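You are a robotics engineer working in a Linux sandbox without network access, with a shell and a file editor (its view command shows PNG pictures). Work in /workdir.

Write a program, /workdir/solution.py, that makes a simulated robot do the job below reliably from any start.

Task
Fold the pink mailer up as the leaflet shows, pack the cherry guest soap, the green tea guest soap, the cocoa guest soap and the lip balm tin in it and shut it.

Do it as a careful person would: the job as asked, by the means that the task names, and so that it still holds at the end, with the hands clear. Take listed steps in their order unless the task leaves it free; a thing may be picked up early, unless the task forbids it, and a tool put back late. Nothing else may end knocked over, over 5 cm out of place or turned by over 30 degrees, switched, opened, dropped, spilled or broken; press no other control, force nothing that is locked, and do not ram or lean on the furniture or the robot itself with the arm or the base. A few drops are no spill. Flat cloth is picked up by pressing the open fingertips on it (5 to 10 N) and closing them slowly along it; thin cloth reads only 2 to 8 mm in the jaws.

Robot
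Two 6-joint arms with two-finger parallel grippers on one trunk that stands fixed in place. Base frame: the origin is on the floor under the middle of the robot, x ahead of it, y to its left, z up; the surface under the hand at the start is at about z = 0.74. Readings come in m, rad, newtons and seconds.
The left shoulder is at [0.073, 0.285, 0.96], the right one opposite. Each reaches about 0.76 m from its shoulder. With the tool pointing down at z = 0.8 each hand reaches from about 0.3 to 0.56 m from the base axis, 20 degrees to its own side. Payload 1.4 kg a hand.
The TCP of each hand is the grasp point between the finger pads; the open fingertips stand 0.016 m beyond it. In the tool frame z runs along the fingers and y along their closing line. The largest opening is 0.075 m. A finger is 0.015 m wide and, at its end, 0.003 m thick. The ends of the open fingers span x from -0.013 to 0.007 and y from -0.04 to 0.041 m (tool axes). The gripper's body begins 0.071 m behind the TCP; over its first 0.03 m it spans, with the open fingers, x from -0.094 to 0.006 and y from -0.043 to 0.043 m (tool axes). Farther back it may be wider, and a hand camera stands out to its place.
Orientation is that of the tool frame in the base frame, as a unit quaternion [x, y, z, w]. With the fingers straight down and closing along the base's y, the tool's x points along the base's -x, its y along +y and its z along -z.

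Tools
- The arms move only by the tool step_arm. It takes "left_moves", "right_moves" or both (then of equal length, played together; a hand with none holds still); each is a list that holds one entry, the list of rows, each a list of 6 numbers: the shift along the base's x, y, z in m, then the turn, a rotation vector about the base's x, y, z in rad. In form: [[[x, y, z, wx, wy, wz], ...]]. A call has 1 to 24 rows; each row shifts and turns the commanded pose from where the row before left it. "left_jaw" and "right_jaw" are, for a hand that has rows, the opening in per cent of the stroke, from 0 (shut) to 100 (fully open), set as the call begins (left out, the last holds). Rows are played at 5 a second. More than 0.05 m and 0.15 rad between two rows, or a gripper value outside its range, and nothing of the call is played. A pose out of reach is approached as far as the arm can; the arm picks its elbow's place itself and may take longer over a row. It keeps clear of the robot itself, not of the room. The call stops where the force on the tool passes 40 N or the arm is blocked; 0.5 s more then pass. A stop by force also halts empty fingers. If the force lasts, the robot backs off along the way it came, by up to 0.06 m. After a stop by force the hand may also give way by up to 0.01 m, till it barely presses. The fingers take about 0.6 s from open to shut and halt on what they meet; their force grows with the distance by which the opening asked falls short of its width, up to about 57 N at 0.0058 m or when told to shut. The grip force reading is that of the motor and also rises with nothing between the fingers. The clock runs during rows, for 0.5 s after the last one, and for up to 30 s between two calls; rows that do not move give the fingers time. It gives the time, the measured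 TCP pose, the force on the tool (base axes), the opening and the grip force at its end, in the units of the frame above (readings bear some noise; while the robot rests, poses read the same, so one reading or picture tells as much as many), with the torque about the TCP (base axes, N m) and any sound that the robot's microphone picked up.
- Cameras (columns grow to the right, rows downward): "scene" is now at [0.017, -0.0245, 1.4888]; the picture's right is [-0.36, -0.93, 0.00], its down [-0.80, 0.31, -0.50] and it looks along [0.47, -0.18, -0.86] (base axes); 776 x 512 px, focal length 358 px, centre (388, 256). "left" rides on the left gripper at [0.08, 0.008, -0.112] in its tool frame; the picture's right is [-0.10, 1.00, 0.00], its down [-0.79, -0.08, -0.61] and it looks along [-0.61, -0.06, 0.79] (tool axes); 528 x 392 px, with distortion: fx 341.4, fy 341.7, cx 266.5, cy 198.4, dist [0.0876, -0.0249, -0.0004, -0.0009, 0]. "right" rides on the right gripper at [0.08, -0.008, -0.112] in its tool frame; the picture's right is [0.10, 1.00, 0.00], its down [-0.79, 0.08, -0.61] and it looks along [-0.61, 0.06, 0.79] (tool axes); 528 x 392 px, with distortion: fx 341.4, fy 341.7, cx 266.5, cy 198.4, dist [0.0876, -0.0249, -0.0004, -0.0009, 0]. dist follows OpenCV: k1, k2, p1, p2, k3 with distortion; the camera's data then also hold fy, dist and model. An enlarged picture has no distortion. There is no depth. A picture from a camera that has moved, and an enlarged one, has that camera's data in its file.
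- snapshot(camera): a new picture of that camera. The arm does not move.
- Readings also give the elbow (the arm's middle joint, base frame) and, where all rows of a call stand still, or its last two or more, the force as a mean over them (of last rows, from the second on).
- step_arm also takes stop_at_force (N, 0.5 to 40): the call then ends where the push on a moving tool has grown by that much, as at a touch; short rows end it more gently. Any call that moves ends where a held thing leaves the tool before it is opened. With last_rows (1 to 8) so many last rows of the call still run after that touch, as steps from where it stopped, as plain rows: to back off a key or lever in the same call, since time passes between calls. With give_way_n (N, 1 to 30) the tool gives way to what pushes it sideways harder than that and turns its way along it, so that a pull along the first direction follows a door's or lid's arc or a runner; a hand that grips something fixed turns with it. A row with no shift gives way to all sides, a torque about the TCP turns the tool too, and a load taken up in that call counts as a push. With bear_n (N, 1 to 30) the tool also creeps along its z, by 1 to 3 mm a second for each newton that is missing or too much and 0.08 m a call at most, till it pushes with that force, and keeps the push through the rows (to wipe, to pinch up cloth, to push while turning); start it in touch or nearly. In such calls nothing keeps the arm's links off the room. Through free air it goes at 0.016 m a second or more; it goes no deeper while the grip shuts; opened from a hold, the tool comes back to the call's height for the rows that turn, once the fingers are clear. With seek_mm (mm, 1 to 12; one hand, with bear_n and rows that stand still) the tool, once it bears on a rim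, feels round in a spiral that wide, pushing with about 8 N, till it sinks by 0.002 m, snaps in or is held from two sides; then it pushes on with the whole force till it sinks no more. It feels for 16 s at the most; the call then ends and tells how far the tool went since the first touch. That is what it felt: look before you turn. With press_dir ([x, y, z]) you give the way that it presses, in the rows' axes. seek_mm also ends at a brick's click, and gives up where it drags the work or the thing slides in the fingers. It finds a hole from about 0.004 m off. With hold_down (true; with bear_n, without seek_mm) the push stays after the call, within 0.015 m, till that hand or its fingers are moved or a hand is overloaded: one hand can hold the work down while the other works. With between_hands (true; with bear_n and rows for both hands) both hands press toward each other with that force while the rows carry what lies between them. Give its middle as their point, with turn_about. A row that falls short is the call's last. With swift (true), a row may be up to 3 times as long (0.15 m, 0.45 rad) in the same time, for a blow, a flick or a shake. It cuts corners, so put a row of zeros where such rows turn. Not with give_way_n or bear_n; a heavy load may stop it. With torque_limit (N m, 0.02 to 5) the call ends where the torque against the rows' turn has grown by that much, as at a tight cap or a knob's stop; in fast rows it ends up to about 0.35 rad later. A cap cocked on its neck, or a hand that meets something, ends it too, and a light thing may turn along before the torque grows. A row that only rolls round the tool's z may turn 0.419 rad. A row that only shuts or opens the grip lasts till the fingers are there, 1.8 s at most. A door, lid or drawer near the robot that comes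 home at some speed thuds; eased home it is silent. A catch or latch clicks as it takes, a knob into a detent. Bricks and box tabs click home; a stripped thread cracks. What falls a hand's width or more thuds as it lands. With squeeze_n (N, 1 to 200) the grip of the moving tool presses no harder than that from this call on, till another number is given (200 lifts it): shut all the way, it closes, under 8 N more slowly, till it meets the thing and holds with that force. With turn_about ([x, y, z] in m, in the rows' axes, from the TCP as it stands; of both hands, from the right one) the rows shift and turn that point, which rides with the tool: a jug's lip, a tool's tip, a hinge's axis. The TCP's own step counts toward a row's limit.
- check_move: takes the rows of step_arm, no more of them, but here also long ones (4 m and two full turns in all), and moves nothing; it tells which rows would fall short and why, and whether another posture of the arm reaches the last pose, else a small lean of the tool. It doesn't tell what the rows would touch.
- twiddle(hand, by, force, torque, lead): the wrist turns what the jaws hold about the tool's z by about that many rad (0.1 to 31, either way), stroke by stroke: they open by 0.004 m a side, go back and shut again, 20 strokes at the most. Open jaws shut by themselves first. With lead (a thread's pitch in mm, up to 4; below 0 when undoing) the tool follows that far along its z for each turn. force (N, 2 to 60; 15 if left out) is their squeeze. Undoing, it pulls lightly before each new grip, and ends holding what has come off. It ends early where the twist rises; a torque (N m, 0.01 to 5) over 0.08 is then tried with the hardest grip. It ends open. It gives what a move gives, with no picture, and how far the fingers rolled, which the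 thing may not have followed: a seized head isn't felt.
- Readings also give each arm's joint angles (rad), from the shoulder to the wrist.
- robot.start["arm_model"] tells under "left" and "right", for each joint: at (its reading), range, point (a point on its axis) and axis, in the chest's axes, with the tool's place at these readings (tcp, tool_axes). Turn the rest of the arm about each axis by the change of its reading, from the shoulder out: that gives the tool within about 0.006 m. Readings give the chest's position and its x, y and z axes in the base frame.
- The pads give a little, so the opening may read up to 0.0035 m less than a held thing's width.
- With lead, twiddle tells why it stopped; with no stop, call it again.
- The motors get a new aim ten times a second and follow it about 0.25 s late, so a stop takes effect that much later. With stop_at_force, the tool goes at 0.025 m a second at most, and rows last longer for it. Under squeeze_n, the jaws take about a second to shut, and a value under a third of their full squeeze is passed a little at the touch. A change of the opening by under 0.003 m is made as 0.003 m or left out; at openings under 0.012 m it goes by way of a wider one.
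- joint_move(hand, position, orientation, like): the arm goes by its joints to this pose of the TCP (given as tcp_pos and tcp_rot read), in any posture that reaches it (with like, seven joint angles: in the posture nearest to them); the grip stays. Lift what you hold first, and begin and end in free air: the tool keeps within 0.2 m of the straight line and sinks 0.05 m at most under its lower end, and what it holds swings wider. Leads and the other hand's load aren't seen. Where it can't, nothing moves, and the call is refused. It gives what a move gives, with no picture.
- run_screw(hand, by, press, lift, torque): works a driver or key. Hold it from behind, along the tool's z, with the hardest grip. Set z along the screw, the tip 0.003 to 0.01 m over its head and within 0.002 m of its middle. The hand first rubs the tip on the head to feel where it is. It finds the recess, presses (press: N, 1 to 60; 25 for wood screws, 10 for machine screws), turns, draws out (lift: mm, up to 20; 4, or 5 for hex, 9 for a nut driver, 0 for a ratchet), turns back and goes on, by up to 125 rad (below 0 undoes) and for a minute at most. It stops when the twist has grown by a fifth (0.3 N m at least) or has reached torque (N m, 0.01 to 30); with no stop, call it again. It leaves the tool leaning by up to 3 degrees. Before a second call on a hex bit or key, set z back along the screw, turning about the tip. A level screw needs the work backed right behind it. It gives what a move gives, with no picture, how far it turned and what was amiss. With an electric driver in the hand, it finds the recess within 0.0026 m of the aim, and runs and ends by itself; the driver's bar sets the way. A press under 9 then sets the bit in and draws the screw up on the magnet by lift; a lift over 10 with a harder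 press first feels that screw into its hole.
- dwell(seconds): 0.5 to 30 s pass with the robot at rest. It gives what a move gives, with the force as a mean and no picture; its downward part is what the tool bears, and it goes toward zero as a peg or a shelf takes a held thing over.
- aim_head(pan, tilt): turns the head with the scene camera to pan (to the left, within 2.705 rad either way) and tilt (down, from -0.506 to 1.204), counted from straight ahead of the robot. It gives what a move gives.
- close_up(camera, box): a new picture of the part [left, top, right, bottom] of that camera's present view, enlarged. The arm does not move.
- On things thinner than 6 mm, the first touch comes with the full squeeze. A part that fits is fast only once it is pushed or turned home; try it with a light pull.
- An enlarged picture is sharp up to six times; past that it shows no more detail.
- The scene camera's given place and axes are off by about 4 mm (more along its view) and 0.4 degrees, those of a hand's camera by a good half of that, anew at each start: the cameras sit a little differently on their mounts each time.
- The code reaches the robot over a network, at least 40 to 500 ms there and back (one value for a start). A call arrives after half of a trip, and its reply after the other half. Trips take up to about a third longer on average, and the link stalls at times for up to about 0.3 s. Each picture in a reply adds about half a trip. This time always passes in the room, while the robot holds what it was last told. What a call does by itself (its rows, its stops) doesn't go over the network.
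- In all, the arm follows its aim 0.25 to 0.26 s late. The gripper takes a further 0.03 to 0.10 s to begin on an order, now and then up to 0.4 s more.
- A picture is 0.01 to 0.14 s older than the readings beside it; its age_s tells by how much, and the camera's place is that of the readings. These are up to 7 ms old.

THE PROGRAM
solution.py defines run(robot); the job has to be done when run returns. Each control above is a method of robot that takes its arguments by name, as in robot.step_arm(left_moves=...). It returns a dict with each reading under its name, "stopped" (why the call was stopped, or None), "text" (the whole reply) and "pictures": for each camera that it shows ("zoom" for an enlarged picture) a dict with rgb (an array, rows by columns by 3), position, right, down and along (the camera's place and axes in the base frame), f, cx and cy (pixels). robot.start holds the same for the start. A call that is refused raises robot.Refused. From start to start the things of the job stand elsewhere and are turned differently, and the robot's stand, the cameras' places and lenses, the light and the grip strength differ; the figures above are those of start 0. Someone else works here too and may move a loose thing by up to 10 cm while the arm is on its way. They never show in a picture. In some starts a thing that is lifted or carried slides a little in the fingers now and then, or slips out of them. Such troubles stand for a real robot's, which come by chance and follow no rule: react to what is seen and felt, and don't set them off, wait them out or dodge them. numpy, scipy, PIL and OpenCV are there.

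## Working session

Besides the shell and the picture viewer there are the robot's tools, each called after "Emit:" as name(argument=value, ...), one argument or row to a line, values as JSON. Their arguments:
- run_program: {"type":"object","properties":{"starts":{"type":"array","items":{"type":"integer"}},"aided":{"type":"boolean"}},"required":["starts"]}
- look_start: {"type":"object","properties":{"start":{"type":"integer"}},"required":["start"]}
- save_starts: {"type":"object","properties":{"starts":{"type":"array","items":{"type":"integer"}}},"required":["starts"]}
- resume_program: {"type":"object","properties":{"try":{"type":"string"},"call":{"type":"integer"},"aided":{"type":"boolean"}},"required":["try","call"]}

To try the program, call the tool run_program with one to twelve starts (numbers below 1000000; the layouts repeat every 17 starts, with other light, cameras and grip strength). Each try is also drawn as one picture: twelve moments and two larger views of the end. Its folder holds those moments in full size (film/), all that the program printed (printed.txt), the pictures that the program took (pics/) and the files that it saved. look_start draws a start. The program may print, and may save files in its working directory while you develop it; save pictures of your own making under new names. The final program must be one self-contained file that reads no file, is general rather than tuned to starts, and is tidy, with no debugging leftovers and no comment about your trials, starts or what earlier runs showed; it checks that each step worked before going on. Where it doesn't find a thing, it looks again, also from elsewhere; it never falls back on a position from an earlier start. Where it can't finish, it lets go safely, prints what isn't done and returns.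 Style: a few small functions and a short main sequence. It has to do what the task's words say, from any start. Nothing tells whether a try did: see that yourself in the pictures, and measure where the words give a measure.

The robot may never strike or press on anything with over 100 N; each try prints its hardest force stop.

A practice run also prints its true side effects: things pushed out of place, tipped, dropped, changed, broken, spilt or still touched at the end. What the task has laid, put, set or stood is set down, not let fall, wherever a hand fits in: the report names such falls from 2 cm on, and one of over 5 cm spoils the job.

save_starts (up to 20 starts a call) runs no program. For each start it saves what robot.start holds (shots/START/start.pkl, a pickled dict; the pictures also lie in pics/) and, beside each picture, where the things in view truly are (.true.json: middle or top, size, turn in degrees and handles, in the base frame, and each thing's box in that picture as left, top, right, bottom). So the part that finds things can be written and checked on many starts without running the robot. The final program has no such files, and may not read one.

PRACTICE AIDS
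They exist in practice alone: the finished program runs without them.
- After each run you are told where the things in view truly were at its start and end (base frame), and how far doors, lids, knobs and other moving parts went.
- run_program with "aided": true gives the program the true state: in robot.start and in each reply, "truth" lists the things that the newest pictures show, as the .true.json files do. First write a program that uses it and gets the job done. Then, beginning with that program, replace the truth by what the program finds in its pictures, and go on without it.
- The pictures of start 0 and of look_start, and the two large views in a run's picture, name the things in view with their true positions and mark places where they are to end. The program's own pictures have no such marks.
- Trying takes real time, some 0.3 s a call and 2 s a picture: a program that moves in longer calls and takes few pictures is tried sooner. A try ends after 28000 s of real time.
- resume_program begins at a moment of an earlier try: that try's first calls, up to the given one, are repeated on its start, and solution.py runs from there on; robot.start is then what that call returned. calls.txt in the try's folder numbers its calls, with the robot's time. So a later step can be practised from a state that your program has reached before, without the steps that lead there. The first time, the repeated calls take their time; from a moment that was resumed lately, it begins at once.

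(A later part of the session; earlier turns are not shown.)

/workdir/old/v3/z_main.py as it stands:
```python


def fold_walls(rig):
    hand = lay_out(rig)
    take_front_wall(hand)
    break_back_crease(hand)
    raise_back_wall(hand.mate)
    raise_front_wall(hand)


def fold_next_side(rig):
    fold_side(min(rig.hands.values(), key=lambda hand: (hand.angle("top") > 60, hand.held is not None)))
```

```bash
cd /workdir && cat src/e_rig.py
```

```text
class Ground:
    """What is known of the table: its front edge, and how far each cell is from anything on it and from anything tall."""
    CELLS = grid(np.arange(0, 1100, 10), np.arange(-900, 800, 10), [TABLE]).reshape(110, 170, 3)

    def __init__(self):
        self.seen, self.bare = np.zeros((2, 2, 110, 170))
        self.edge, self.distances = 0.0, np.full((2, 110, 170), 200.0)

    def add(self, view, M):
        """Takes in a view with the flat mailer at M: a place is empty if bare table shows behind it."""
        table = np.maximum(view.wood, cv2.dilate(view.cover(M, {}), np.ones((11, 11))))
        for k, height in enumerate((0, 100)):
            points = apply(inv(view.C), self.CELLS + height * Z)
            clear = (view.sample(view.clear, points) > 0.99) & (points[..., 2] > 100)
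            self.seen[k] += clear
            self.bare[k] += clear & (view.sample(table, points) > 0.7)

    def settle(self):
        empty = self.bare > 0.15 * self.seen
        row = np.argmax(empty[0, :, 50:120].mean(1) > 0.5)
        taken = np.uint8([~empty[0], ~empty[0] & ~empty[1] & (self.seen[1] > 0)])
        taken[0, :row + 2] = taken[1, :row + 20] = 0
        taken = [cv2.morphologyEx(layer, cv2.MORPH_OPEN, np.ones((size, size))) for layer, size in zip(taken, (3, 5))]
        self.edge, self.distances = 10.0 * row, 10 * np.array([cv2.distanceTransform(1 - t, cv2.DIST_L2, 5) for t in taken]) - 5

    def gap(self, points):
        """How far these points are from the things that stand about."""
        cells = np.clip(np.int32((points[..., :2] - self.CELLS[0, 0, :2]) / 10 + 0.5), 0, [109, 169])
        low, tall = np.maximum(self.distances[:, cells[..., 0], cells[..., 1]], 0)
        return np.minimum(np.hypot(low, np.maximum(points[..., 2] - TABLE - 26, 0)),
                          np.hypot(tall, np.maximum(points[..., 2] - TABLE - 330, 0)))


class Rig:
    """The robot with what it knows: the mailer's place M, its creases' angles, the table and the scene camera's place."""

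    def __init__(self, robot):
        self.robot, self.reply = robot, robot.start
        self.hands = {name: Hand(self, name) for name in SIDE}
        self.M, self.angles, self.ground, self.goods = pose([400, 0, TABLE]), {}, Ground(), {}
        self.scene = camera_pose(robot.start["pictures"]["scene"])
        self.random = np.random.default_rng(0)

    def send(self, aims, **options):
        """One call that leads each given hand through its list of joint angles, a row for each."""
        for hand, path in aims.items():
            poses = chain(hand.name, np.array([hand.aim, *path]))[6] @ TCP
            options[hand.name + "_moves"] = [[(gap(A, B) / [1000, 1000, 1000, 1, 1, 1]).tolist() for A, B in zip(poses, poses[1:])]]
        try:
            self.reply = self.robot.step_arm(**options)
        except self.robot.Refused as refusal:
            raise Trouble(f"a move was refused: {refusal}")
        stopped = self.reply["stopped"] or next((name for name in self.reply if "out of reach" in name), None)
        for hand in self.hands.values():
            hand.read(self.reply)
            hand.aim = hand.q if stopped else aims.get(hand, [hand.aim])[-1]
        return stopped

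    def play(self, paths, step=30.0, turn=0.12, rest=0, patience=3, **options):
        """Leads each given hand through its joint angles in rows of at most step and turn. It goes on after a stop that only
        tells of something leaving the fingers, and more lightly after a block: the steps check for themselves what they did."""
        rows = {hand: hand.rows(path, step, turn) for hand, path in paths.items()}
        count = max(map(len, rows.values())) + rest
        rows = {hand: np.array((r + r[-1:] * count)[:count]) for hand, r in rows.items()}
        for i in range(0, count, 24):
            left = {hand: np.array([hand.aim]) for hand in self.hands.values()}
            stopped = self.send({hand: r[i:i + 24] for hand, r in rows.items()}, **options)
            if stopped:
                row = re.search(r"row (\d+).*(left the tool|blocked)", stopped)
                require(row and patience, stopped)
                left.update({hand: r[min(i + int(row[1]), count) - 1:] for hand, r in rows.items()})
                eased = {hand: r - 0.15 * (r[0] - hand.q) * (row[2] == "blocked" and f"({hand.name}" in stopped) for hand, r in left.items()}
                return self.play(eased, step, turn, 0, patience - 1, **options)


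# A key is a pose of a hand in the mailer's frame, with how it pushes there, its opening, and the creases' angles then.
Key = namedtuple("Key", "T force point torque jaw state")


def key(p, R, force=ZERO, point=ZERO, torque=ZERO, jaw=0, **state):
    """The key that puts a point of the hand at p."""
    return Key(pose(p - R @ np.asarray(point, float), R), np.asarray(force, float), point, torque, jaw, state)


def backed(k, back=0, up=0):
    return k._replace(T=pose(up * Z) @ k.T @ pose(-back * Z), force=ZERO, torque=ZERO)


def tool(yaw, lean=0, toward=0):
    """Fingers down, turned by yaw, then leaned to point toward that azimuth."""
    return rot(rot(Z, toward) @ -Y, lean) @ rot(Z, yaw) @ DOWN


def tilt(yaw, pitch, lean=0):
    """Fingers down, turned by yaw, pitched to point toward the lid, then leaned to point away from the hand's own side."""
    return rot(X, -lean) @ rot(Y, -pitch) @ tool(yaw)


ANY_WAY = np.array([tool(yaw, lean, toward) for lean in range(0, 91, 10) for toward in range(0, 360 if lean else 1, 20)
                    for yaw in range(0, 360, 15)])
AMPLE, LEAST = np.array([14, 25, 16, 10, 22.0]), np.array([6, 15, 22, 18, 12.0])
WEIGHTS = np.array([4, 4, 3, 2, 2, 1])


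def worry(room):
    """A cost for rows of the slack to the joints' ends and the gaps to shelf, laid table, mailer and other arm."""
    short = np.maximum(1 - room / AMPLE, 0)
    return (8 * short ** 2 + 2 * short + 0.3 * np.maximum(1 - room / (2.5 * AMPLE), 0)).sum(-1)


class Hand(Arm):
    """An arm at work. Its keys and the names of side panels are told as for the left hand, and mirrored for the right."""

    def __init__(self, rig, name):
        super().__init__(name, rig.reply)
        self.rig, self.mirror = rig, np.diag([1.0, SIDE[name], 1, 1])
        self.held = self.grip = self.bearing = None
        self.radii = RADII

    @property
    def mate(self):
        return self.rig.hands[OTHER[self.name]]

    def own(self, name):
        return f"{self.name}_{name}" if "left_" + name in PANELS else name

    def angles(self, state):
        own = {self.own(name): angle * (SIDE[self.name] if name == "roll" else 1) for name, angle in state.items()}
        return {**self.rig.angles, **own}

    def expect(self, **state):
        self.rig.angles = self.angles(state)

    def angle(self, name):
        return self.rig.angles.get(self.own(name), 0.0)

    def panel(self, name, **state):
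        return self.mirror @ frames(np.eye(4), self.angles(state))[self.own(name)] @ self.mirror

    def local(self, T):
        return self.mirror @ inv(self.rig.M) @ T @ self.mirror

    def place(self):
        return self.local(self.tip())

    def posture(self, T, M=None):
        return self.solve((self.rig.M if M is None else M) @ self.mirror @ T @ self.mirror)

    def command(self, k, M=None):
        S = self.mirror[:3, :3]
        W = (self.rig.M if M is None else M)[:3, :3] @ S
        return self.leaning(self.posture(k.T, M), W @ k.force, S @ k.point, W @ k.torque * SIDE[self.name])

    def room(self, q, opening, state=None, skip=(), mates=None, touching=True, aim=None):
        """For joint angles: the slack to the joints' ends (degrees) and the gaps to shelf, laid table, mailer and other arm.
        The mailer counts if a state is given; the other arm as it stands, unless its postures and openings are given.
        The robot keeps its own margin to itself, and goes by the commands for that."""
        read, true = spheres(self.name, q if aim is None else aim, opening), self.balls(q, opening)
        use = ~AT_TIP if touching else RADII > 0
        balls, radii, mate = true[..., use, :], self.radii[use], self.mate
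        gaps = [np.degrees(np.minimum(q - LOW, HIGH - q).min(-1)), np.minimum(shelf_gap(read), shelf_gap(true) + 5),
                (balls[..., 2] - radii).min(-1) - TABLE, *np.full((2, *q.shape[:-1]), 99.0)]
        if "ground" not in skip:
            gaps[2] = np.minimum(gaps[2], (self.rig.ground.gap(balls) - radii).min(-1))
        if state is not None:
            parts, skip = frames(self.rig.M, self.angles(state)), [self.own(name) for name in skip]
            gaps[3] = solid_gap(balls, radii, [PRISMS[n] @ inv(T) for n, T in parts.items() if n not in skip])
        for other, width in [(mate.q, mate.opening)] if mates is None else mates:
            gaps[4] = np.minimum(gaps[4], arm_gap(true, mate.balls(other, width)) - 8)
            gaps[4] = np.minimum(gaps[4], arm_gap(read, spheres(mate.name, mate.aim if mates is None else other, width)) - 28)
        return np.stack(gaps, -1)

    def choose(self, keys, cost=0, **options):
        """Of keys that each hold the same number of poses, those poses that leave most room; with their number and cost."""
        postures, commands = np.array([self.posture(k.T) for k in keys]), np.array([self.command(k) for k in keys])
        slack = np.minimum(np.minimum(postures, commands) - LOW, HIGH - np.maximum(postures, commands)).min((0, 2))
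        cost = cost + 200 * np.maximum(abs(commands - postures).max((0, 2)) - 0.125, 0) + 100 * np.maximum(0.1 - slack, 0)
        some = np.flatnonzero(slack >= min(slack.max(), 0.05))
        rooms = [self.room(q[some], k.jaw, k.state, aim=aim[some], **options) for q, aim, k in zip(postures, commands, keys)]
        cost = cost[some] + worry(np.min(rooms, 0))
        best = some[cost.argmin()]
        return [k._replace(T=k.T[best]) for k in keys], best, cost.min()

    def rows(self, path, step, turn):
        rows = []
        require((abs(np.clip(path, LOW, HIGH) - path) < [0.1, 0.1, 1.2, 0.1, 0.1, 0.1]).all(), f"the {self.name} hand does not reach there")
        path = np.clip(path, LOW, HIGH)
        for a, b in zip([self.aim, *path], path):
            fine = chain(self.name, np.linspace(a, b, 7))[6] @ TCP
            d = np.array([gap(A, B) for A, B in zip(fine, fine[1:])])
            rows += list(np.linspace(a, b, int(6 * max(norm(d[:, :3]).max() / step, norm(d[:, 3:]).max() / turn)) + 2)[1:])
        return rows

    def go(self, *path, jaw=None, along={}, **options):
        if jaw is not None:
            options[self.name + "_jaw"] = float(np.clip(jaw / 0.75, 0, 100))
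        self.rig.play({self: path or [self.aim], **along}, **options)

    def do(self, *keys, keep=0, **options):
        """Goes through the keys, keeping so much of how far it now trails; the other hand, if it bears down, leans against it."""
        mate, along = self.mate, {}
        if mate.bearing is not None:
            along[mate] = [mate.leaning(mate.bearing, (self.rig.M @ self.mirror)[:3, :2] @ keys[-1].force[:2] * -0.45)]
        keys = [keys[0], *(b._replace(T=T) for a, b in zip(keys, keys[1:])
                           for T in between(a.T, b.T, int(norm(gap(a.T, b.T)[3:]) / 0.3) + 1))]
        self.go(*[self.command(k) + keep * (self.aim - self.q) for k in keys], along=along, **options)

    def bear(self, k, **options):
        """Holds the mailer down with this key from now on."""
        self.go(self.command(k), **options)
        self.bearing = self.aim

    def route(self, goal, opening):
        """A clear way through joint space, by growing a tree from either end and then cutting corners."""
        start, random = self.aim, self.rig.random
        ends = self.room(np.array([start, goal]), opening, {}, touching=False)

        def clear(a, b):
            q, need = np.linspace(a, b, int(norm((b - a) * WEIGHTS) / 0.1) + 2), LEAST
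            for end, at in zip(ends, (start, goal)):
                need = np.minimum(need, end - 2 + 12 * norm((q - at) * WEIGHTS)[:, None])
            return (self.room(q, opening, {}, touching=False) >= need).all()

        trees, way = [[[start]], [[goal]]], [start, goal] if clear(start, goal) else None
        for k in range(800):
            if way:
                break
            mine, theirs = trees[k % 2], trees[1 - k % 2]
            to = np.clip(start + random.random() * (goal - start) + random.normal(0, 0.2 + k / 800, 6), LOW, HIGH)
            branch = min(mine, key=lambda b: norm((b[-1] - to) * WEIGHTS))
            to = branch[-1] + (to - branch[-1]) * min(1, random.uniform(0.3, 1.5) / norm((to - branch[-1]) * WEIGHTS))
            if clear(branch[-1], to):
                mine.append(branch + [to])
                near = min(theirs, key=lambda b: norm((b[-1] - to) * WEIGHTS))
                if clear(to, near[-1]):
                    way = (mine[-1] + near[::-1])[::1 - 2 * (k % 2)]
        require(way, f"the {self.name} hand finds no clear way")
        short = [0]
        while short[-1] < len(way) - 1:
            i = short[-1]
            short.append(next(j for j in range(len(way) - 1, i, -1) if j == i + 1 or clear(way[i], way[j])))
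        return [way[i] for i in short[1:]]

    def travel(self, goal, jaw=None):
        """Goes through free air; briskly, unless it carries something."""
        pace = dict(step=75, turn=0.27, swift=True, rest=1) if self.radii is RADII else {}
        for q in self.route(goal, max(jaw or 0, self.opening)):
            self.go(q, jaw=jaw, **pace)

    def park(self):
        poses = pose(grid([240, 300], [350, 410], [930, 990]) * [1, SIDE[self.name], 1], tool(20 * SIDE[self.name]))
        q = self.solve(poses)
        self.travel(q[(worry(self.room(q, 75, {}, touching=False)) + 0.1 * norm(q - self.q)).argmin()])

    def withdraw(self, back=0, up=0, jaw=None):
        """Stops pushing, opens the fingers if told to, and draws back along them and upward."""
        self.held = self.bearing = None
        if jaw is not None:
            self.go(self.q)
            self.go(jaw=jaw, rest=1, squeeze_n=200)
        T = pose(up * Z) @ self.tip() @ pose(-back * Z)
        q = self.solve(pose(np.outer([0, 0.02, 0.05, 0.1], shoulder(self.name) - T[:3, 3])) @ T)
        self.go(self.q, np.clip(q[np.argmax(q[:, 2] > LOW[2] + 0.1)], LOW, HIGH))
```

```bash
cd /workdir && cat src/f_sight.py src/g_moves.py
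```

```text
# Spread of an arm's errors: six joint offsets, the camera's mount, the shift and the tilt of the arm's foot.
ERRORS = np.array([0.02, 0.01, 0.015, 0.045, 0.045, 0.045, 2.5, 2.5, 2.5, 0.004, 0.004, 0.004, 9, 9, 6, 0.008, 0.008])


def look(rig, hand=None, around=None):
    """A new view: all that a hand's camera sees, or the scene camera's picture, or its part around these points."""
    camera = hand.name if hand else "scene"
    first = rig.robot.start["pictures"][camera]
    size = np.array(first["rgb"].shape[1::-1])
    low, high = np.zeros(2), size
    if around is not None:
        points = apply(inv(rig.scene), around)
        pixels, rim = points[:, :2] / points[:, 2:] * first["f"] + [first["cx"], first["cy"]], 70 * first["f"] / points[:, 2].mean()
        low, high = np.clip(pixels.min(0) - rim, 0, size - 80), np.clip(pixels.max(0) + rim, 80, size)
    picture = rig.robot.close_up(camera=camera, box=[int(k) for k in (*low, *high)])["pictures"]["zoom"]
    if hand:
        hand.q = joints(camera, camera_pose(picture) @ inv(hand.mount))
    return View(picture, hand.camera() if hand else rig.scene, np.concatenate([h.body() for h in rig.hands.values()]))


def overview(rig):
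    return look(rig, around=MAILER.edges(panels(rig.M, rig.angles))[0])


def viewpoints(hand, targets, distance):
    """Joint angles with plenty of room from which the hand's camera sees one of the targets above its fingers."""
    sight = ANY_WAY @ hand.mount[:3, :3] @ [0, -0.2, 0.98]
    ways, sight = ANY_WAY[sight[:, 2] < -0.6], sight[sight[:, 2] < -0.6]
    q = hand.solve(pose(np.array(targets)[:, None] - distance * sight - ways @ hand.mount[:3, 3], ways)).reshape(-1, 6)
    q = q[((q > LOW + 0.25) & (q < HIGH - 0.25)).all(1)]
    return q[(hand.room(q, 75, {}, touching=False) > [0, 45, 90, 45, 50]).all(1) & (hand.balls(q, 75)[..., 0].max(1) < 560)]


def unlike(q, start, count):
    """So many of these joint angles, as unlike each other as can be, in a short order from start."""
    chosen = [start]
    for _ in range(min(count, len(q))):
        chosen.append(q[norm((q[:, None] - chosen) * [1, 1, 1, 1, 1.3, 0.7]).min(1).argmax()])
    order = [chosen.pop(0)]
    while chosen:
        order.append(chosen.pop(abs(np.array(chosen) - order[-1]).max(1).argmin()))
    return order[1:]


def view_from(hand, target, distance=360, avoid=()):
    """Takes the hand's camera to a near place from which the other arm does not hide the target, and looks."""
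    q = viewpoints(hand, [target], distance)
    require(len(q), f"the {hand.name} hand finds no place to look from")
    line, others = hand.camera(q)[:, None, :3, 3] - target, hand.mate.body()
    along = np.clip(((others[:, :3] - target) * line).sum(-1) / distance ** 2, 0.25, 1)
    hidden = ramp((norm(target + along[..., None] * line - others[:, :3]) - others[:, 3]).min(1), 90, 0)
    cost = 3 * hidden + 0.4 * abs(q - hand.q).max(1) - line[:, 0, 2] / distance + sum(3 * ramp(norm(q - a), 1.5, 0) for a in avoid)
    hand.travel(q[cost.argmin()])
    return look(hand.rig, hand)


def place_camera(view, M, spread, sure):
    """Where a camera truly is as seen from the flat mailer at M, with the covariance; nothing if the view is poor."""
    near = M if sure else seek_mailer([view], M, {}, 50, 10)[0]
    x, covariance, count, share = fit(MAILER, [view], [view.pink], lambda x: panels(view.C @ inv(view.C @ nudge(x)) @ near, {}),
                                      np.repeat(spread, 3), (24, 16, 10, 6, 3, 2, 2)[2 * sure:])
    return (inv(near) @ view.C @ nudge(x), covariance) if count > 70 and share > 0.55 else ()


def fit_errors(rig, sights):
    """Sets the arms' errors and the mailer's place so that they explain where the hands' cameras were found."""
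    hands = list(rig.hands.values())

    def misfit(x):
        M, errors, out = rig.M @ slide(*x[34:]), dict(zip(hands, x[:34].reshape(2, 17) * ERRORS)), [x[:34], x[34:] / 50]
        for hand, q, found, covariance in sights:
            weight = np.linalg.cholesky(np.linalg.inv(covariance + np.diag([0.7] * 3 + [0.0012] * 3) ** 2)).T
            out.append(weight @ gap(np.eye(4), inv(M @ found) @ hand.camera(q, errors[hand])))
        return np.concatenate(out)

    x = np.r_[hands[0].errors / ERRORS, hands[1].errors / ERRORS, ZERO]
    result = least_squares(misfit, x, loss="soft_l1", f_scale=3, max_nfev=12, ftol=1e-3)
    rig.M = rig.M @ slide(*result.x[34:])
    hands[0].errors, hands[1].errors = result.x[:34].reshape(2, 17) * ERRORS
    return np.sqrt(np.mean(result.fun[37:] ** 2))


def calibrate(rig, hand, sights):
    """Shows the flat mailer to a hand's camera from many sides, and then the table beside it. Returns the pictures."""
    side, shots = SIDE[hand.name] * Y, []
    for targets, count in ((apply(rig.M, [ZERO, 80 * X, 70 * side]), 8), ([rig.M[:3, 3] + 60 * X + 300 * side], 2)):
        for q in unlike(viewpoints(hand, targets, 360), hand.q, count):
            hand.travel(q)
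            view = look(rig, hand)
            shots.append((hand, hand.q, view.picture, view.balls))
            if found := place_camera(view, rig.M, (20, 0.07), False):
                sights.append((hand, hand.q, *found))
                fit_errors(rig, sights)
    hand.park()
    return shots


def survey(rig):
    """Finds the flat mailer, measures the errors of the arms and of the scene camera on it, and maps the table."""
    hands, sights = list(rig.hands.values()), []
    views = [look(rig, hand) for hand in hands]
    for hand in hands:
        hand.errors = np.zeros(17)
        hand.park()
    rig.M = seek_mailer(views + [look(rig)], rig.M, {}, 250, 60)[0]
    before = overview(rig)
    shots = calibrate(rig, hands[0], sights) + calibrate(rig, hands[1], sights)
    after = overview(rig)
    for _ in range(2):
        sights = [(hand, q, *found) for hand, q, picture, balls in shots
                  if (found := place_camera(View(picture, hand.camera(q), balls), rig.M, (20, 0.07), True))]
        require(all(sum(s[0] is hand for s in sights) > 4 for hand in hands), "the mailer is not seen well")
        misfit = fit_errors(rig, sights)
    require(misfit < 2.5, "the views of the mailer do not agree")
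    found = [place_camera(view, rig.M, (12, 0.012), False) for view in (before, after)]
    require(all(found) and norm(gap(inv(found[0][0]), inv(found[1][0]))[:3]) < 5, "the mailer does not lie where it lay")
    rig.scene = rig.M @ found[1][0]
    views = [View(picture, hand.camera(q), balls) for hand, q, picture, balls in shots] + [look(rig)]
    for view in views:
        rig.ground.add(view, rig.M)
    rig.ground.settle()
    return views


def track(rig, views, loose={}):
    """Brings the mailer's place and angles up to date; loose names creases that may be far off, and by how much."""
    names, tries = list(PANELS)[1:], []
    weights = [(2 * v.pink - 1) * v.clear * (norm(v.C[:3, 3] - rig.M[:3, 3]) / v.f) ** 2 for v in views]
    for wide in (False, True):
        M, angles = seek_mailer(views, rig.M, rig.angles, 125, 30)[0] if wide else rig.M, dict(rig.angles)
        for name, doubt in loose.items():
            angles[name] = max(angles.get(name, 0) + np.linspace(-2, 2, 21) * doubt, key=lambda a: sum(
                (v.cover(M, {**angles, name: a}) * w).sum() for v, w in zip(views, weights)) - 80 * ((a - angles.get(name, 0)) / doubt) ** 2)
        first = np.array([angles.get(name, 0.0) for name in names])
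        spread = [6 if name in loose else 2.5 if abs(a) > 5 else 0.7 for name, a in zip(names, first)]
        x, _, count, share = fit(MAILER, views, [v.pink for v in views],
                                 lambda x: panels(M @ slide(*x[:3]), dict(zip(names, first + x[3:]))),
                                 [8, 8, 3, *spread], (14, 9, 6, 4, 3, 3))
        tries.append((count, share, M @ slide(*x[:3]), dict(zip(names, first + x[3:]))))
        if share > 0.6:
            break
    count, share, M, angles = max(tries, key=lambda t: t[0])
    if count > 50 and share > 0.35:
        rig.M, rig.angles = M, angles
    return count > 50 and share > 0.35


def inspect(hand, **loose):
    """Has a good look at the mailer with this free hand and the scene camera; again from elsewhere if need be."""
    rig, tried = hand.rig, []
    for _ in range(3):
        view = view_from(hand, apply(rig.M, [10, 30 * SIDE[hand.name], 40]), avoid=tried)
        if track(rig, [view, overview(rig)], {hand.own(name): doubt for name, doubt in loose.items()}):
            return
        tried.append(hand.q)
    raise Trouble("the mailer is not found")


def arrive(hand, k):
    """Takes the hand to a key in free air, and makes sure there that the mailer still stands where it stood."""
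    rig = hand.rig
    for _ in range(3):
        hand.travel(hand.posture(k.T), k.jaw)
        before = rig.M
        if not track(rig, [look(rig, hand), overview(rig)]):
            inspect(hand)
        elif norm(gap(before, rig.M) * [1, 1, 1, 150, 150, 150]) < 10:
            return
    raise Trouble("the mailer does not stay in its place")


# Corners of the two shut fingers, and the ways in which a hand may press down with them.
FINGERS = np.array([(x, side * y, z) for z, back, y in ((0, -6, 3), (-10, -14, 4), (-20, -23, 5.5), (-30, -31, 7), (-42, -41, 11))
                    for x in (back, 6) for side in (1, -1)])
PALM = np.array([6.0, 0, -87])
PRESSING = ANY_WAY[ANY_WAY[:, 2, 2] < -0.63][::2]


def under(hand, names, spot, push, off=0, **state):
    """Every way to lay the shut fingers against the outer face of a panel (and those level with it), with a cost for each."""
    T = hand.panel(names[0], **state)
    ways = T[:3, :3].T @ ANY_WAY
    points = [*spot, 0] + FINGERS @ ways.transpose(0, 2, 1)
    sides = [PRISMS.get("left_" + name, PRISMS.get(name))[:8] for name in names]
    within = np.min([(points[..., :2] @ planes[:, :2].T + planes[:, 3]).max(-1) for planes in sides], 0) < 2
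    depth = np.where(within, points[..., 2], 0).max(1) + off
    k = key(apply(T, [*spot, 0] - np.outer(depth, Z)), ANY_WAY, push * T[:3, 2], **state)
    return k, np.where(ways[:, 2, 2] > -0.72, depth / 40, 99)


def sweep(hand, stages, most=180, **options):
    """One key of each stage, so that the hand has room all along and turns little, and by most degrees at a time."""
    ways, total, last = None, None, None
    for k, cost in stages:
        q = hand.posture(k.T)
        some = np.flatnonzero((np.minimum(q - LOW, HIGH - q).min(1) > 0.08) & (cost < 99))
        require(len(some), f"the {hand.name} hand does not reach there")
        q, R = q[some], k.T[some, :3, :3].reshape(-1, 9)
        cost = cost[some] + worry(hand.room(q, k.jaw, k.state, **options))
        if ways is None:
            ways, total = some[:, None], cost
        else:
            steps = 1.5 * ((q * q).sum(1)[:, None] + (last[0] ** 2).sum(1) - 2 * q @ last[0].T) + total
            steps += 50 * (R @ last[1].T < 1 + 2 * np.cos(np.radians(most)))
            ways, total = np.c_[ways[steps.argmin(1)], some], cost + steps.min(1)
        last = q, R
    return [k._replace(T=k.T[i]) for (k, _), i in zip(stages, ways[total.argmin()])]


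def push_round(hand, name, table, seconds, follower="lid"):
    """Folds a small flap by pushing from behind, holds it so that the crease sets, and goes back the same way.
    The table has rows of its angle, the spot on it, the force, the distance from it, and the angle of a crease that gives way."""
    table = np.array(table, float)
    table = np.insert(table, range(1, len(table)), (table[1:] + table[:-1]) / 2, 0)
    stages = [under(hand, [name], spot, push, off, **{name: angle, follower: other}) for angle, *spot, push, off, other in table]
    keys = sweep(hand, [(backed(stages[0][0], 35), stages[0][1]), *stages], 23)
    arrive(hand, keys[0])
    hand.do(*keys[1:], step=20, rest=5 * seconds)
    require(norm(hand.push()) < 9, f"the {hand.own(name)} does not fold")
    hand.do(*map(backed, keys[-2:4:-1]), backed(keys[5], 30, 35))
    hand.expect(**{name: 0.56 * table[-1, 0]})


def touch_down(hand, k):
    """Sets the fingertips down gently, from just above the key."""
    hand.do(backed(k, up=9), keep=0.5)
    hand.do(k._replace(force=-4 * Z), step=4, turn=0.02)


def pinch(spot, heading, flip):
    """Poses in the flat drawing that hold the card by its faces, the fingers pointing along heading."""
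    along = turns(2, np.radians(heading)) @ X
    across = np.multiply.outer(flip, Z)
    return pose(np.insert(np.float64(spot), 2, CARD / 2, -1), np.stack([np.cross(across, along), across, along], -1))


def carry(hand, force=ZERO, torque=ZERO, point=ZERO, **state):
    """The key in which the hand has its panel when the creases stand so."""
    return Key(hand.panel(hand.held, **state) @ hand.grip, np.asarray(force, float), point, np.asarray(torque, float), 3, state)


def note_grip(hand, name, **state):
    """Checks that the fingers are shut on the card, and notes where they have it."""
    require(0.8 < hand.opening < 4.5, f"the {hand.name} hand does not hold the {name} panel")
    T = inv(hand.panel(name, **state)) @ hand.place()
    hand.held, hand.grip = name, pinch(T[:2, 3], azimuth(T[:3, 2]), np.sign(T[2, 1]))
    return hand.grip


def take(hand, name, grips, states=({},), cost=0):
    """Takes a standing panel by its faces, with that one of the grips that leaves most room in all the states."""
    keys = [Key(hand.panel(name, **state) @ grips, ZERO, ZERO, ZERO, 3, state) for state in states]
    keys = hand.choose([backed(keys[0], 48)._replace(jaw=45), *keys], cost, skip=[name, PANELS[name][0]])[0]
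    arrive(hand, keys[0])
    hand.do(keys[1], step=20)
    hand.go(jaw=0, rest=2, squeeze_n=200)
    note_grip(hand, name, **states[0])


def best_place(rig, jobs, effort=0.3):
    """Where on the table the mailer leaves the hands most room for these (hand, key) jobs and can be slid to; and the cost."""
    x, y, yaw = rig.M[0, 3], rig.M[1, 3], azimuth(rig.M[:3, 0])
    moves = grid(np.arange(-120, 200, 15), np.arange(-120, 121, 15), np.arange(-42, 43, 6))
    moves = moves[(abs(x + moves[:, 0] - 410) < 100) & (abs(yaw + moves[:, 2]) < 46) | ~moves.any(1)]
    cost = 0.006 * norm(moves * [1, 1, 2.5]) + effort * moves.any(1)
    rim = MAILER.edges(panels(np.eye(4), rig.angles))[0][::7]
    now = rig.ground.gap(apply(rig.M, rim)).min()
    for part in (0.33, 0.67, 1):
        places = pose(TABLE * Z) @ slide(*([x, y, yaw] + part * moves).T)
        cost += 0.4 * np.maximum(min(22, now + 12 * (part == 1)) - rig.ground.gap(apply(places, rim)).min(1), 0)
    cost += 0.4 * np.maximum(rig.ground.edge + 15 - apply(places, [(-64, 100, 0), (-64, -100, 0)])[..., 0].min(1), 0)
    places, cost = places[cost.argsort()[:1500]], np.sort(cost)[:1500]
    for hand in dict(jobs):
        keys = [k for h, k in jobs if h is hand]
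        mates = [(hand.mate.posture(carry(hand.mate).T, places), 3)] if hand.mate.held else ()
        rooms = [hand.room(hand.posture(k.T, places), k.jaw, mates=mates) for k in keys]
        cost += worry(np.min(rooms, 0))
        tips = apply(places @ hand.mirror, [k.T[:3, 3] for k in keys])
        cost += 0.4 * np.where(tips[..., 2] < TABLE + 5, np.maximum(rig.ground.edge + 20 - tips[..., 0], 0), 0).max(1)
    return places[cost.argmin()], cost.min()


def drag(rig, goal):
    """Draws the flat mailer toward the goal, with a fingertip of each hand pressed on it; it follows about half the way."""
    hands, keys = list(rig.hands.values()), {}
    for hand in hands:
        k = key((30, 125, 2), PRESSING, -4 * Z)
        there = k._replace(T=hand.local(goal) @ k.T)
        keys[hand] = hand.choose([k, there], 4 * abs(PRESSING[:, 1, 2] + 0.2), mates=())[0][0]
    for hand in hands:
        arrive(hand, backed(keys[hand], up=30))
    for hand in hands:
        touch_down(hand, keys[hand])
    for hand, k in keys.items():
        keys[hand] = k._replace(T=hand.place(), force=k.force + 2 * unit(apply(hand.local(goal), k.T[:3, 3]) - k.T[:3, 3]))
    rig.play({hand: [hand.command(k, M) for M in between(rig.M, goal, 8)] for hand, k in keys.items()}, rest=1)
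    rig.M = between(rig.M, goal, 2)[0]
    for hand in hands:
        hand.withdraw(up=40)
    if not track(rig, [*(look(rig, hand) for hand in hands), overview(rig)]):
        inspect(hands[0])


def press_down(hand, **options):
    hand.bear(carry(hand, -12 * Z, point=0.6 * PALM * (hand.held == "base")), **options)


def shift(hand, goal):
    """Slides the mailer by the wall that the hand holds."""
    if not np.allclose(goal, hand.rig.M):
        hand.go(*[hand.command(carry(hand, -2 * Z), M) for M in between(hand.rig.M, goal, 6)], step=18)
        hand.rig.M = goal


def tipped(hand, **state):
    """The key in which the hand has the box tipped toward its own side."""
    if hand.held == "base":
        return carry(hand, -5 * Z, -200 * X, 0.6 * PALM, roll=-13)
    return carry(hand, 0.5 * Z, -50 * X, roll=-13, lift=28, **state)


def hold_box(hand, jobs, **loose):
    """Has the hand slide the box that it holds to the best place for the other hand's jobs, and press it down there."""
    shift(hand, best_place(hand.rig, jobs(hand.mate))[0])
    press_down(hand)
    inspect(hand.mate, **loose)
    hand.grip = hand.place() if hand.held == "base" else note_grip(hand, hand.held)
```

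```bash
cd /workdir && cat src/h_walls.py src/i_sides.py src/z_main.py
```

```text
# A finger gets under the flat front wall so: it butts against the edge with one corner of its tip, then rolls over onto
# the other corner and leans, which wedges the edge up. The floor then swings up while the other hand pins the back wall.
EDGE, LEAD, TRAIL, BUTT = np.array([(-127, 50, 0), (-6, -37.5, 0), (6, -37.5, 0), (6.3, 0, -2)])
SWUNG = dict(swing=72, back=72, front=-3)


def prying(yaw, roll, lean):
    return rot(Y, -lean) @ rot(X, -roll) @ tool(yaw - 90)


def butt_keys(more=0):
    return [key(EDGE + [u, 0, z], prying(8, 0, 9), force, LEAD, jaw=75)
            for u, z, force in ((-14, 25, ZERO), (-14, 8, ZERO), (-11, -1, -(3 + more) * Z), (0, -1, BUTT + more * (X - Z)))]


def wedge_keys(corner):
    return [key(corner, prying(*way), part * BUTT, TRAIL, jaw=75) for *way, part in ((8, 20, 9, 1), (-3, 28, 34, 1), (0, 28, 40, 0.8))]


def swing_keys():
    return [key(apply(frames(np.eye(4), dict(swing=b, front=f))["front"], EDGE + [0, 4, 1]), prying(0, 25, lean),
                rot(Y, b) @ [push, 0, 1.3], [0, -jaw / 2, -depth], jaw=jaw, swing=b, back=b, front=f)
            for b, f, depth, lean, jaw, push in ((8, 3, 8, 40, 75, 3), (16, 5, 12, 40, 75, 3), (30, 8, 25, 40, 75, 2),
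                                                 (44, 8, 38, 38, 25, 1), (44, 8, 38, 38, 3, 0))]


def entry_keys():
    return [butt_keys()[3], wedge_keys(EDGE + 12 * Y)[2], *swing_keys()[1:4]]


def held_key(hand, **state):
    return Key(hand.panel("front", **state) @ pinch((-96, 41), -23, 1), ZERO, ZERO, ZERO, 3, {})


def front_jobs(hand):
    return [(hand, k) for k in (*entry_keys(), held_key(hand, **SWUNG), held_key(hand, front=48), held_key(hand, front=90))] + \
           [(hand.mate, key(p, tilt(0, *way))) for p, way in (((98, -40, 3), (8, 32)), ((140, 105, 65), (5, 55)))]


def lay_out(rig):
    """Slides the flat mailer to where a hand gets under its front wall best; returns that hand."""
    for _ in range(8):
        cost, goal, hand = min(((*best_place(rig, front_jobs(hand), 1.0)[::-1], hand) for hand in rig.hands.values()), key=lambda c: c[0])
        if np.allclose(goal, rig.M):
            break
        drag(rig, goal)
    return hand


def pin_back_wall(hand):
    mate, spots = hand.mate, np.array([(98, v, 2) for v in (-30, -10, 10)])
    k = key(np.repeat(spots, len(PRESSING), 0), np.tile(PRESSING, (3, 1, 1)), [-3, 0, -15])
    k = hand.choose([k, k._replace(state=SWUNG)], np.repeat([0, 0.5, 1], len(PRESSING)),
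                    mates=[(mate.posture(e.T), e.jaw) for e in (*entry_keys(), held_key(mate, **SWUNG))])[0][0]
    arrive(hand, backed(k, up=30))
    touch_down(hand, k)
    hand.bear(k._replace(T=hand.place(), force=-14 * Z), step=8, turn=0.06)


def butt(hand):
    """Slides a fingertip along the table against the front edge; pressing harder if it hops onto the card."""
    for more in (1, 2.5, 4):
        hover, low, down, against = butt_keys(more)
        arrive(hand, hover)
        hand.do(low, keep=0.5)
        hand.do(down, step=5, turn=0.03)
        hand.do(against, step=6, turn=0.04)
        if apply(hand.place(), LEAD)[0] < EDGE[0] + 16:
            return
        hand.withdraw(up=25)
    raise Trouble("the finger does not catch the front edge")


def take_front_wall(hand):
    hand.park()
    pin_back_wall(hand.mate)
    butt(hand)
    hand.do(*wedge_keys(apply(hand.place(), TRAIL)), turn=0.11)
    *swing, narrow, shut = swing_keys()
    hand.do(*swing, step=20)
    hand.do(narrow, jaw=25, step=20)
    hand.do(shut, jaw=0, rest=2, squeeze_n=200)
    hand.expect(swing=47, back=47, front=6)
    note_grip(hand, "front")


def break_back_crease(hand):
    """Swings the floor further up while the other hand pins the back wall, then lays it down with the front wall half up."""
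    hand.do(*[carry(hand, rot(Y, b) @ [1, 0, 1], swing=b, front=SWUNG["front"]) for b in (60, SWUNG["swing"])], step=20, rest=10)
    hand.expect(**SWUNG)
    hand.mate.withdraw(back=70)
    hand.mate.park()
    hand.do(*[carry(hand, -Z, 150 * Y, swing=b, front=f) for b, f in ((55, 8), (35, 22), (15, 38))])
    hand.do(carry(hand, -4 * Z, 200 * Y, swing=0, front=48), step=15)
    hand.expect(swing=0, back=26, front=48)


def behind_lid(hand, *stages):
    """Keys that push the lid from behind, for stages of a spot on it, a force, a distance and the back wall's angle.
    The first is in free air."""
    stages = [under(hand, ["lid", "wing"], spot, push, off, back=back, lid=1.5 * push) for spot, push, off, back in stages]
    return sweep(hand, [(k, 3 * cost) for k, cost in [(backed(stages[0][0], 70), stages[0][1]), *stages]])


def lid_jobs(hand):
    return [(hand, key((135, 95, 68), tilt(0, -10, 65))), (hand, key((75, 80, 95), tilt(0, -10, 45))),
            *((hand.mate, k) for k in (carry(hand.mate), tipped(hand.mate, front=38), carry(hand.mate, front=90)))]


def raise_back_wall(hand):
    """Gets behind the lid while the other hand tips the box, overfolds the back wall and waits for its crease to set."""
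    mate = hand.mate
    hold_box(mate, lid_jobs, back=10)
    first = max(hand.angle("back") - 5, 42)
    outside, beneath, *keys, returning, clear = behind_lid(
        hand, ((160, 92), 0, 0, first), ((156, 82), 1, 0, first + 20), ((154, 76), 2, 0, max(85, first + 30)), ((154, 72), 2.5, 0, 115),
        ((152, 68), 3, 0, 142), ((160, 80), 0, 10, 110), ((170, 100), 0, 25, 84))
    arrive(hand, backed(outside, 15))
    mate.bear(tipped(mate, front=38))
    hand.do(outside, beneath)
    press_down(mate, step=15)
    hand.do(*keys, step=20, rest=30)
    hand.do(returning, clear)
    hand.expect(back=78, lid=0)


def raise_front_wall(hand):
    hand.bearing = None
    hand.do(*[carry(hand, -4 * Z, 250 * Y, front=f) for f in (65, 80, 91)])
    hand.expect(front=90)
    hand.do(carry(hand, -2 * Z))


FRONT_GRIPS = grid([-100], [30, 45], [-45, -35, -25, -15], [1, -1])
FRONT_GRIPS = pinch(FRONT_GRIPS[:, :2], *FRONT_GRIPS[:, 2:].T)
PROP = key((-35, 100, 65), tilt(0, 54), ZERO, PALM, jaw=50)


def flap_keys():
    """The shut fingers slide in under the side flap, stand its outer wall up, and climb to its inner wall."""
    return [key((u, v, z), tilt(0, pitch, lean), [0, -push, 0]) for u, v, z, pitch, lean, push in (
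        (-15, 252, 42, 8, 52, 0), (-15, 195, 32, 8, 52, 0), (-15, 168, 32, 10, 52, 1), (-12, 146, 41, 12, 55, 1.5),
        (-5, 128, 54, 20, 57, 1.5), (5, 106, 53, 28, 48, 2), (12, 110, 100, 42, 12, 1))]


def straddle(u, v, z, jaw, pitch=50, lean=0, force=ZERO):
    """Fingers on either side of the side wall, the inner fingertip at u, v, z."""
    return key((u, v, z), tilt(0, pitch, lean), force, [0, -jaw / 2, 0], jaw=jaw)


def roll_keys():
    return [straddle(u, v, z, 75, 48, 0, [0, -inward, -down]) for u, v, z, inward, down in (
        (20, 92, 103, 3, 1), (20, 73, 90, 2, 3), (20, 62, 80, 1, 4), (20, 54, 65, 0, 3), (40, 54, 52, 0, 2))]


def close_keys():
    return [straddle(42, v, z, jaw) for v, z, jaw in ((60, 38, 66), (64, 31, 56), (70, 26, 44), (77, 23, 33), (95, 22, 8))]


def prop_jobs(hand):
    return [(hand, PROP), (hand, key((75, 144, 26), tilt(0, 0, 50))), (hand.mate, carry(hand.mate)),
            (hand.mate, key((120, 110, 100), tilt(0, 5, 45)))]


def side_jobs(hand):
    keys = [*flap_keys()[:2], *flap_keys()[3::2], roll_keys()[0], roll_keys()[3], close_keys()[-1]]
    return [(hand, k) for k in keys] + [(hand.mate, k) for k in (carry(hand.mate), tipped(hand.mate))]


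def fold_ear(hand, name, end):
    """Pushes an ear round and beyond, so that it stays square. A back wall that is not held gives way meanwhile."""
    first, back = hand.angle(name), hand.angle("back")
    give = end > 0 and hand.mate.held == "front"
    push_round(hand, name, [(angle, end * (64 + height), 99.8 + out, push, off, back + give * more)
                            for angle, height, out, push, off, more in (
        (first, 26, 44, 0, 9, 0), (first + 20, 25, 44, 2, 0, 5), (max(55, first + 30), 24, 44, 2, 0, 8),
        (max(85, first + 40), 24, 44, 2, 0, 6), (122, 20, 44, 1.5, 0, -3), (156, 18, 42, 1.5, 0, -13))], 3, "back")


def fold_ears(hand):
    for name, end in (("front_ear", -1), ("back_ear", 1)):
        if hand.angle(name) < 79:
            fold_ear(hand, name, end)


def keep_hold(hand):
    """The hand has clamped a side of the box, and holds it from now on."""
    hand.held, hand.grip = "base", hand.place()
    press_down(hand)


def stand_lid(hand):
    """Pushes the lid until the back wall is seen to stand just short of square; returns the key that leads away from it."""
    rig = hand.rig
    inspect(hand, back=10)
    outside, behind, upright, clear = behind_lid(
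        hand, ((200, 100), 0, 12, hand.angle("back")), ((215, 92), 0.8, 0, 85), ((215, 106), 0, 25, 86))
    arrive(hand, outside)
    hand.do(behind, upright, step=20, rest=1)
    hand.expect(back=84, lid=3)
    for _ in range(6):
        track(rig, [look(rig, hand), overview(rig)], {"back": 5})
        short = 88 - hand.angle("back")
        if abs(short) < 1.3:
            break
        hand.do(upright._replace(T=about([64, 0, 0], rot(-Y, short)) @ hand.place(), force=ZERO), keep=1, step=6, rest=1)
    return clear


def prop_walls(hand):
    """Holds front and back wall square with one hand: its palm keeps the front ear down, and its fingers clamp the back ear
    while the other hand pushes the lid upright."""
    mate = hand.mate
    arrive(hand, backed(PROP, up=70))
    hand.do(backed(PROP, up=10), step=20)
    hand.do(backed(PROP, up=4), keep=1, step=8)
    hand.bear(PROP._replace(force=-14 * Z), step=8, turn=0.05)
    hand.go(jaw=5.5, rest=3)
    mate.withdraw(jaw=30, back=55)
    clear = stand_lid(mate)
    hand.go(jaw=0, rest=4, squeeze_n=200)
    mate.do(clear)
    mate.withdraw(back=50)
    hand.expect(lid=1, front=90, back_ear=90, front_ear=90)
    inspect(mate, back=8)
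    require(1 < hand.opening < 5 and 84 < hand.angle("back") < 91, "the walls do not stand square")
    keep_hold(hand)


def raise_flap(hand):
    """The other hand tips the box so that the fingers get under the side flap."""
    mate, (outside, beneath, *keys) = hand.mate, flap_keys()
    arrive(hand, backed(outside, up=15))
    mate.bear(tipped(mate))
    hand.do(outside, beneath)
    press_down(mate, step=15)
    for k in keys:
        hand.do(k, step=15)
    hand.do(straddle(12, 111, 102, 75, 45, 5), jaw=75)
    hand.expect(outer=84, top=3, inner=3)
    track(hand.rig, [look(hand.rig, hand), overview(hand.rig)], {hand.own("outer"): 25})
    require(hand.angle("outer") > 60, f"the {hand.name} flap does not come up")


def roll_over(hand):
    """Rolls the inner wall over the ears and down, and squeezes the double wall just shut."""
    for k, keep in zip(roll_keys(), (0, 0, 0, 0.5, 0.7)):
        hand.do(k, keep=keep, step=10)
    require(hand.place()[2, 3] < 70, f"the {hand.name} inner wall does not roll over")
    *keys, last = close_keys()
    for k in keys:
        hand.do(k, keep=1, jaw=k.jaw, step=8)
    hand.do(last, keep=0.5, jaw=last.jaw, step=6, rest=4, squeeze_n=200)
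    require(8.4 < hand.opening < 11, f"the {hand.name} wall does not close")


def lock(hand):
    """The palm presses on the top of the double wall until the tabs click into their slots."""
    T, heard = hand.place(), ""
    q = hand.posture(about(T[:3, 3], rot(Y, -2)) @ T)
    for down, up in ((15, 3), (25, 6), (35, 10)):
        hand.go(hand.leaning(q, (up - down) * Z, PALM, np.cross(hand.tip()[:3, :3] @ -PALM, up * Z), 0.24), step=4, turn=0.03, rest=1)
        heard += hand.rig.reply.get("heard") or ""
    hand.go(hand.q)
    require("click" in heard, f"the tabs of the {hand.name} wall do not click in")
    hand.expect(outer=90, top=88, inner=92, front_ear=90, back_ear=90, front=88, back=88)


def fold_side(hand):
    """Folds one side while the other hand holds the box; then this hand holds it."""
    hold_box(hand.mate, side_jobs)
    fold_ears(hand)
    raise_flap(hand)
    roll_over(hand)
    lock(hand)
    hand.go(jaw=0, rest=2, squeeze_n=200)
    keep_hold(hand)
    hand.mate.withdraw(jaw=40, up=75)


def fold_box(rig):
    hand = lay_out(rig)
    take_front_wall(hand)
    break_back_crease(hand)
    raise_back_wall(hand.mate)
    raise_front_wall(hand)
    hold_box(hand, prop_jobs, back=10)
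    fold_ears(hand.mate)
    prop_walls(hand.mate)
    fold_side(hand)
    fold_side(hand.mate)
    hand.mate.withdraw(jaw=40, up=75)
```

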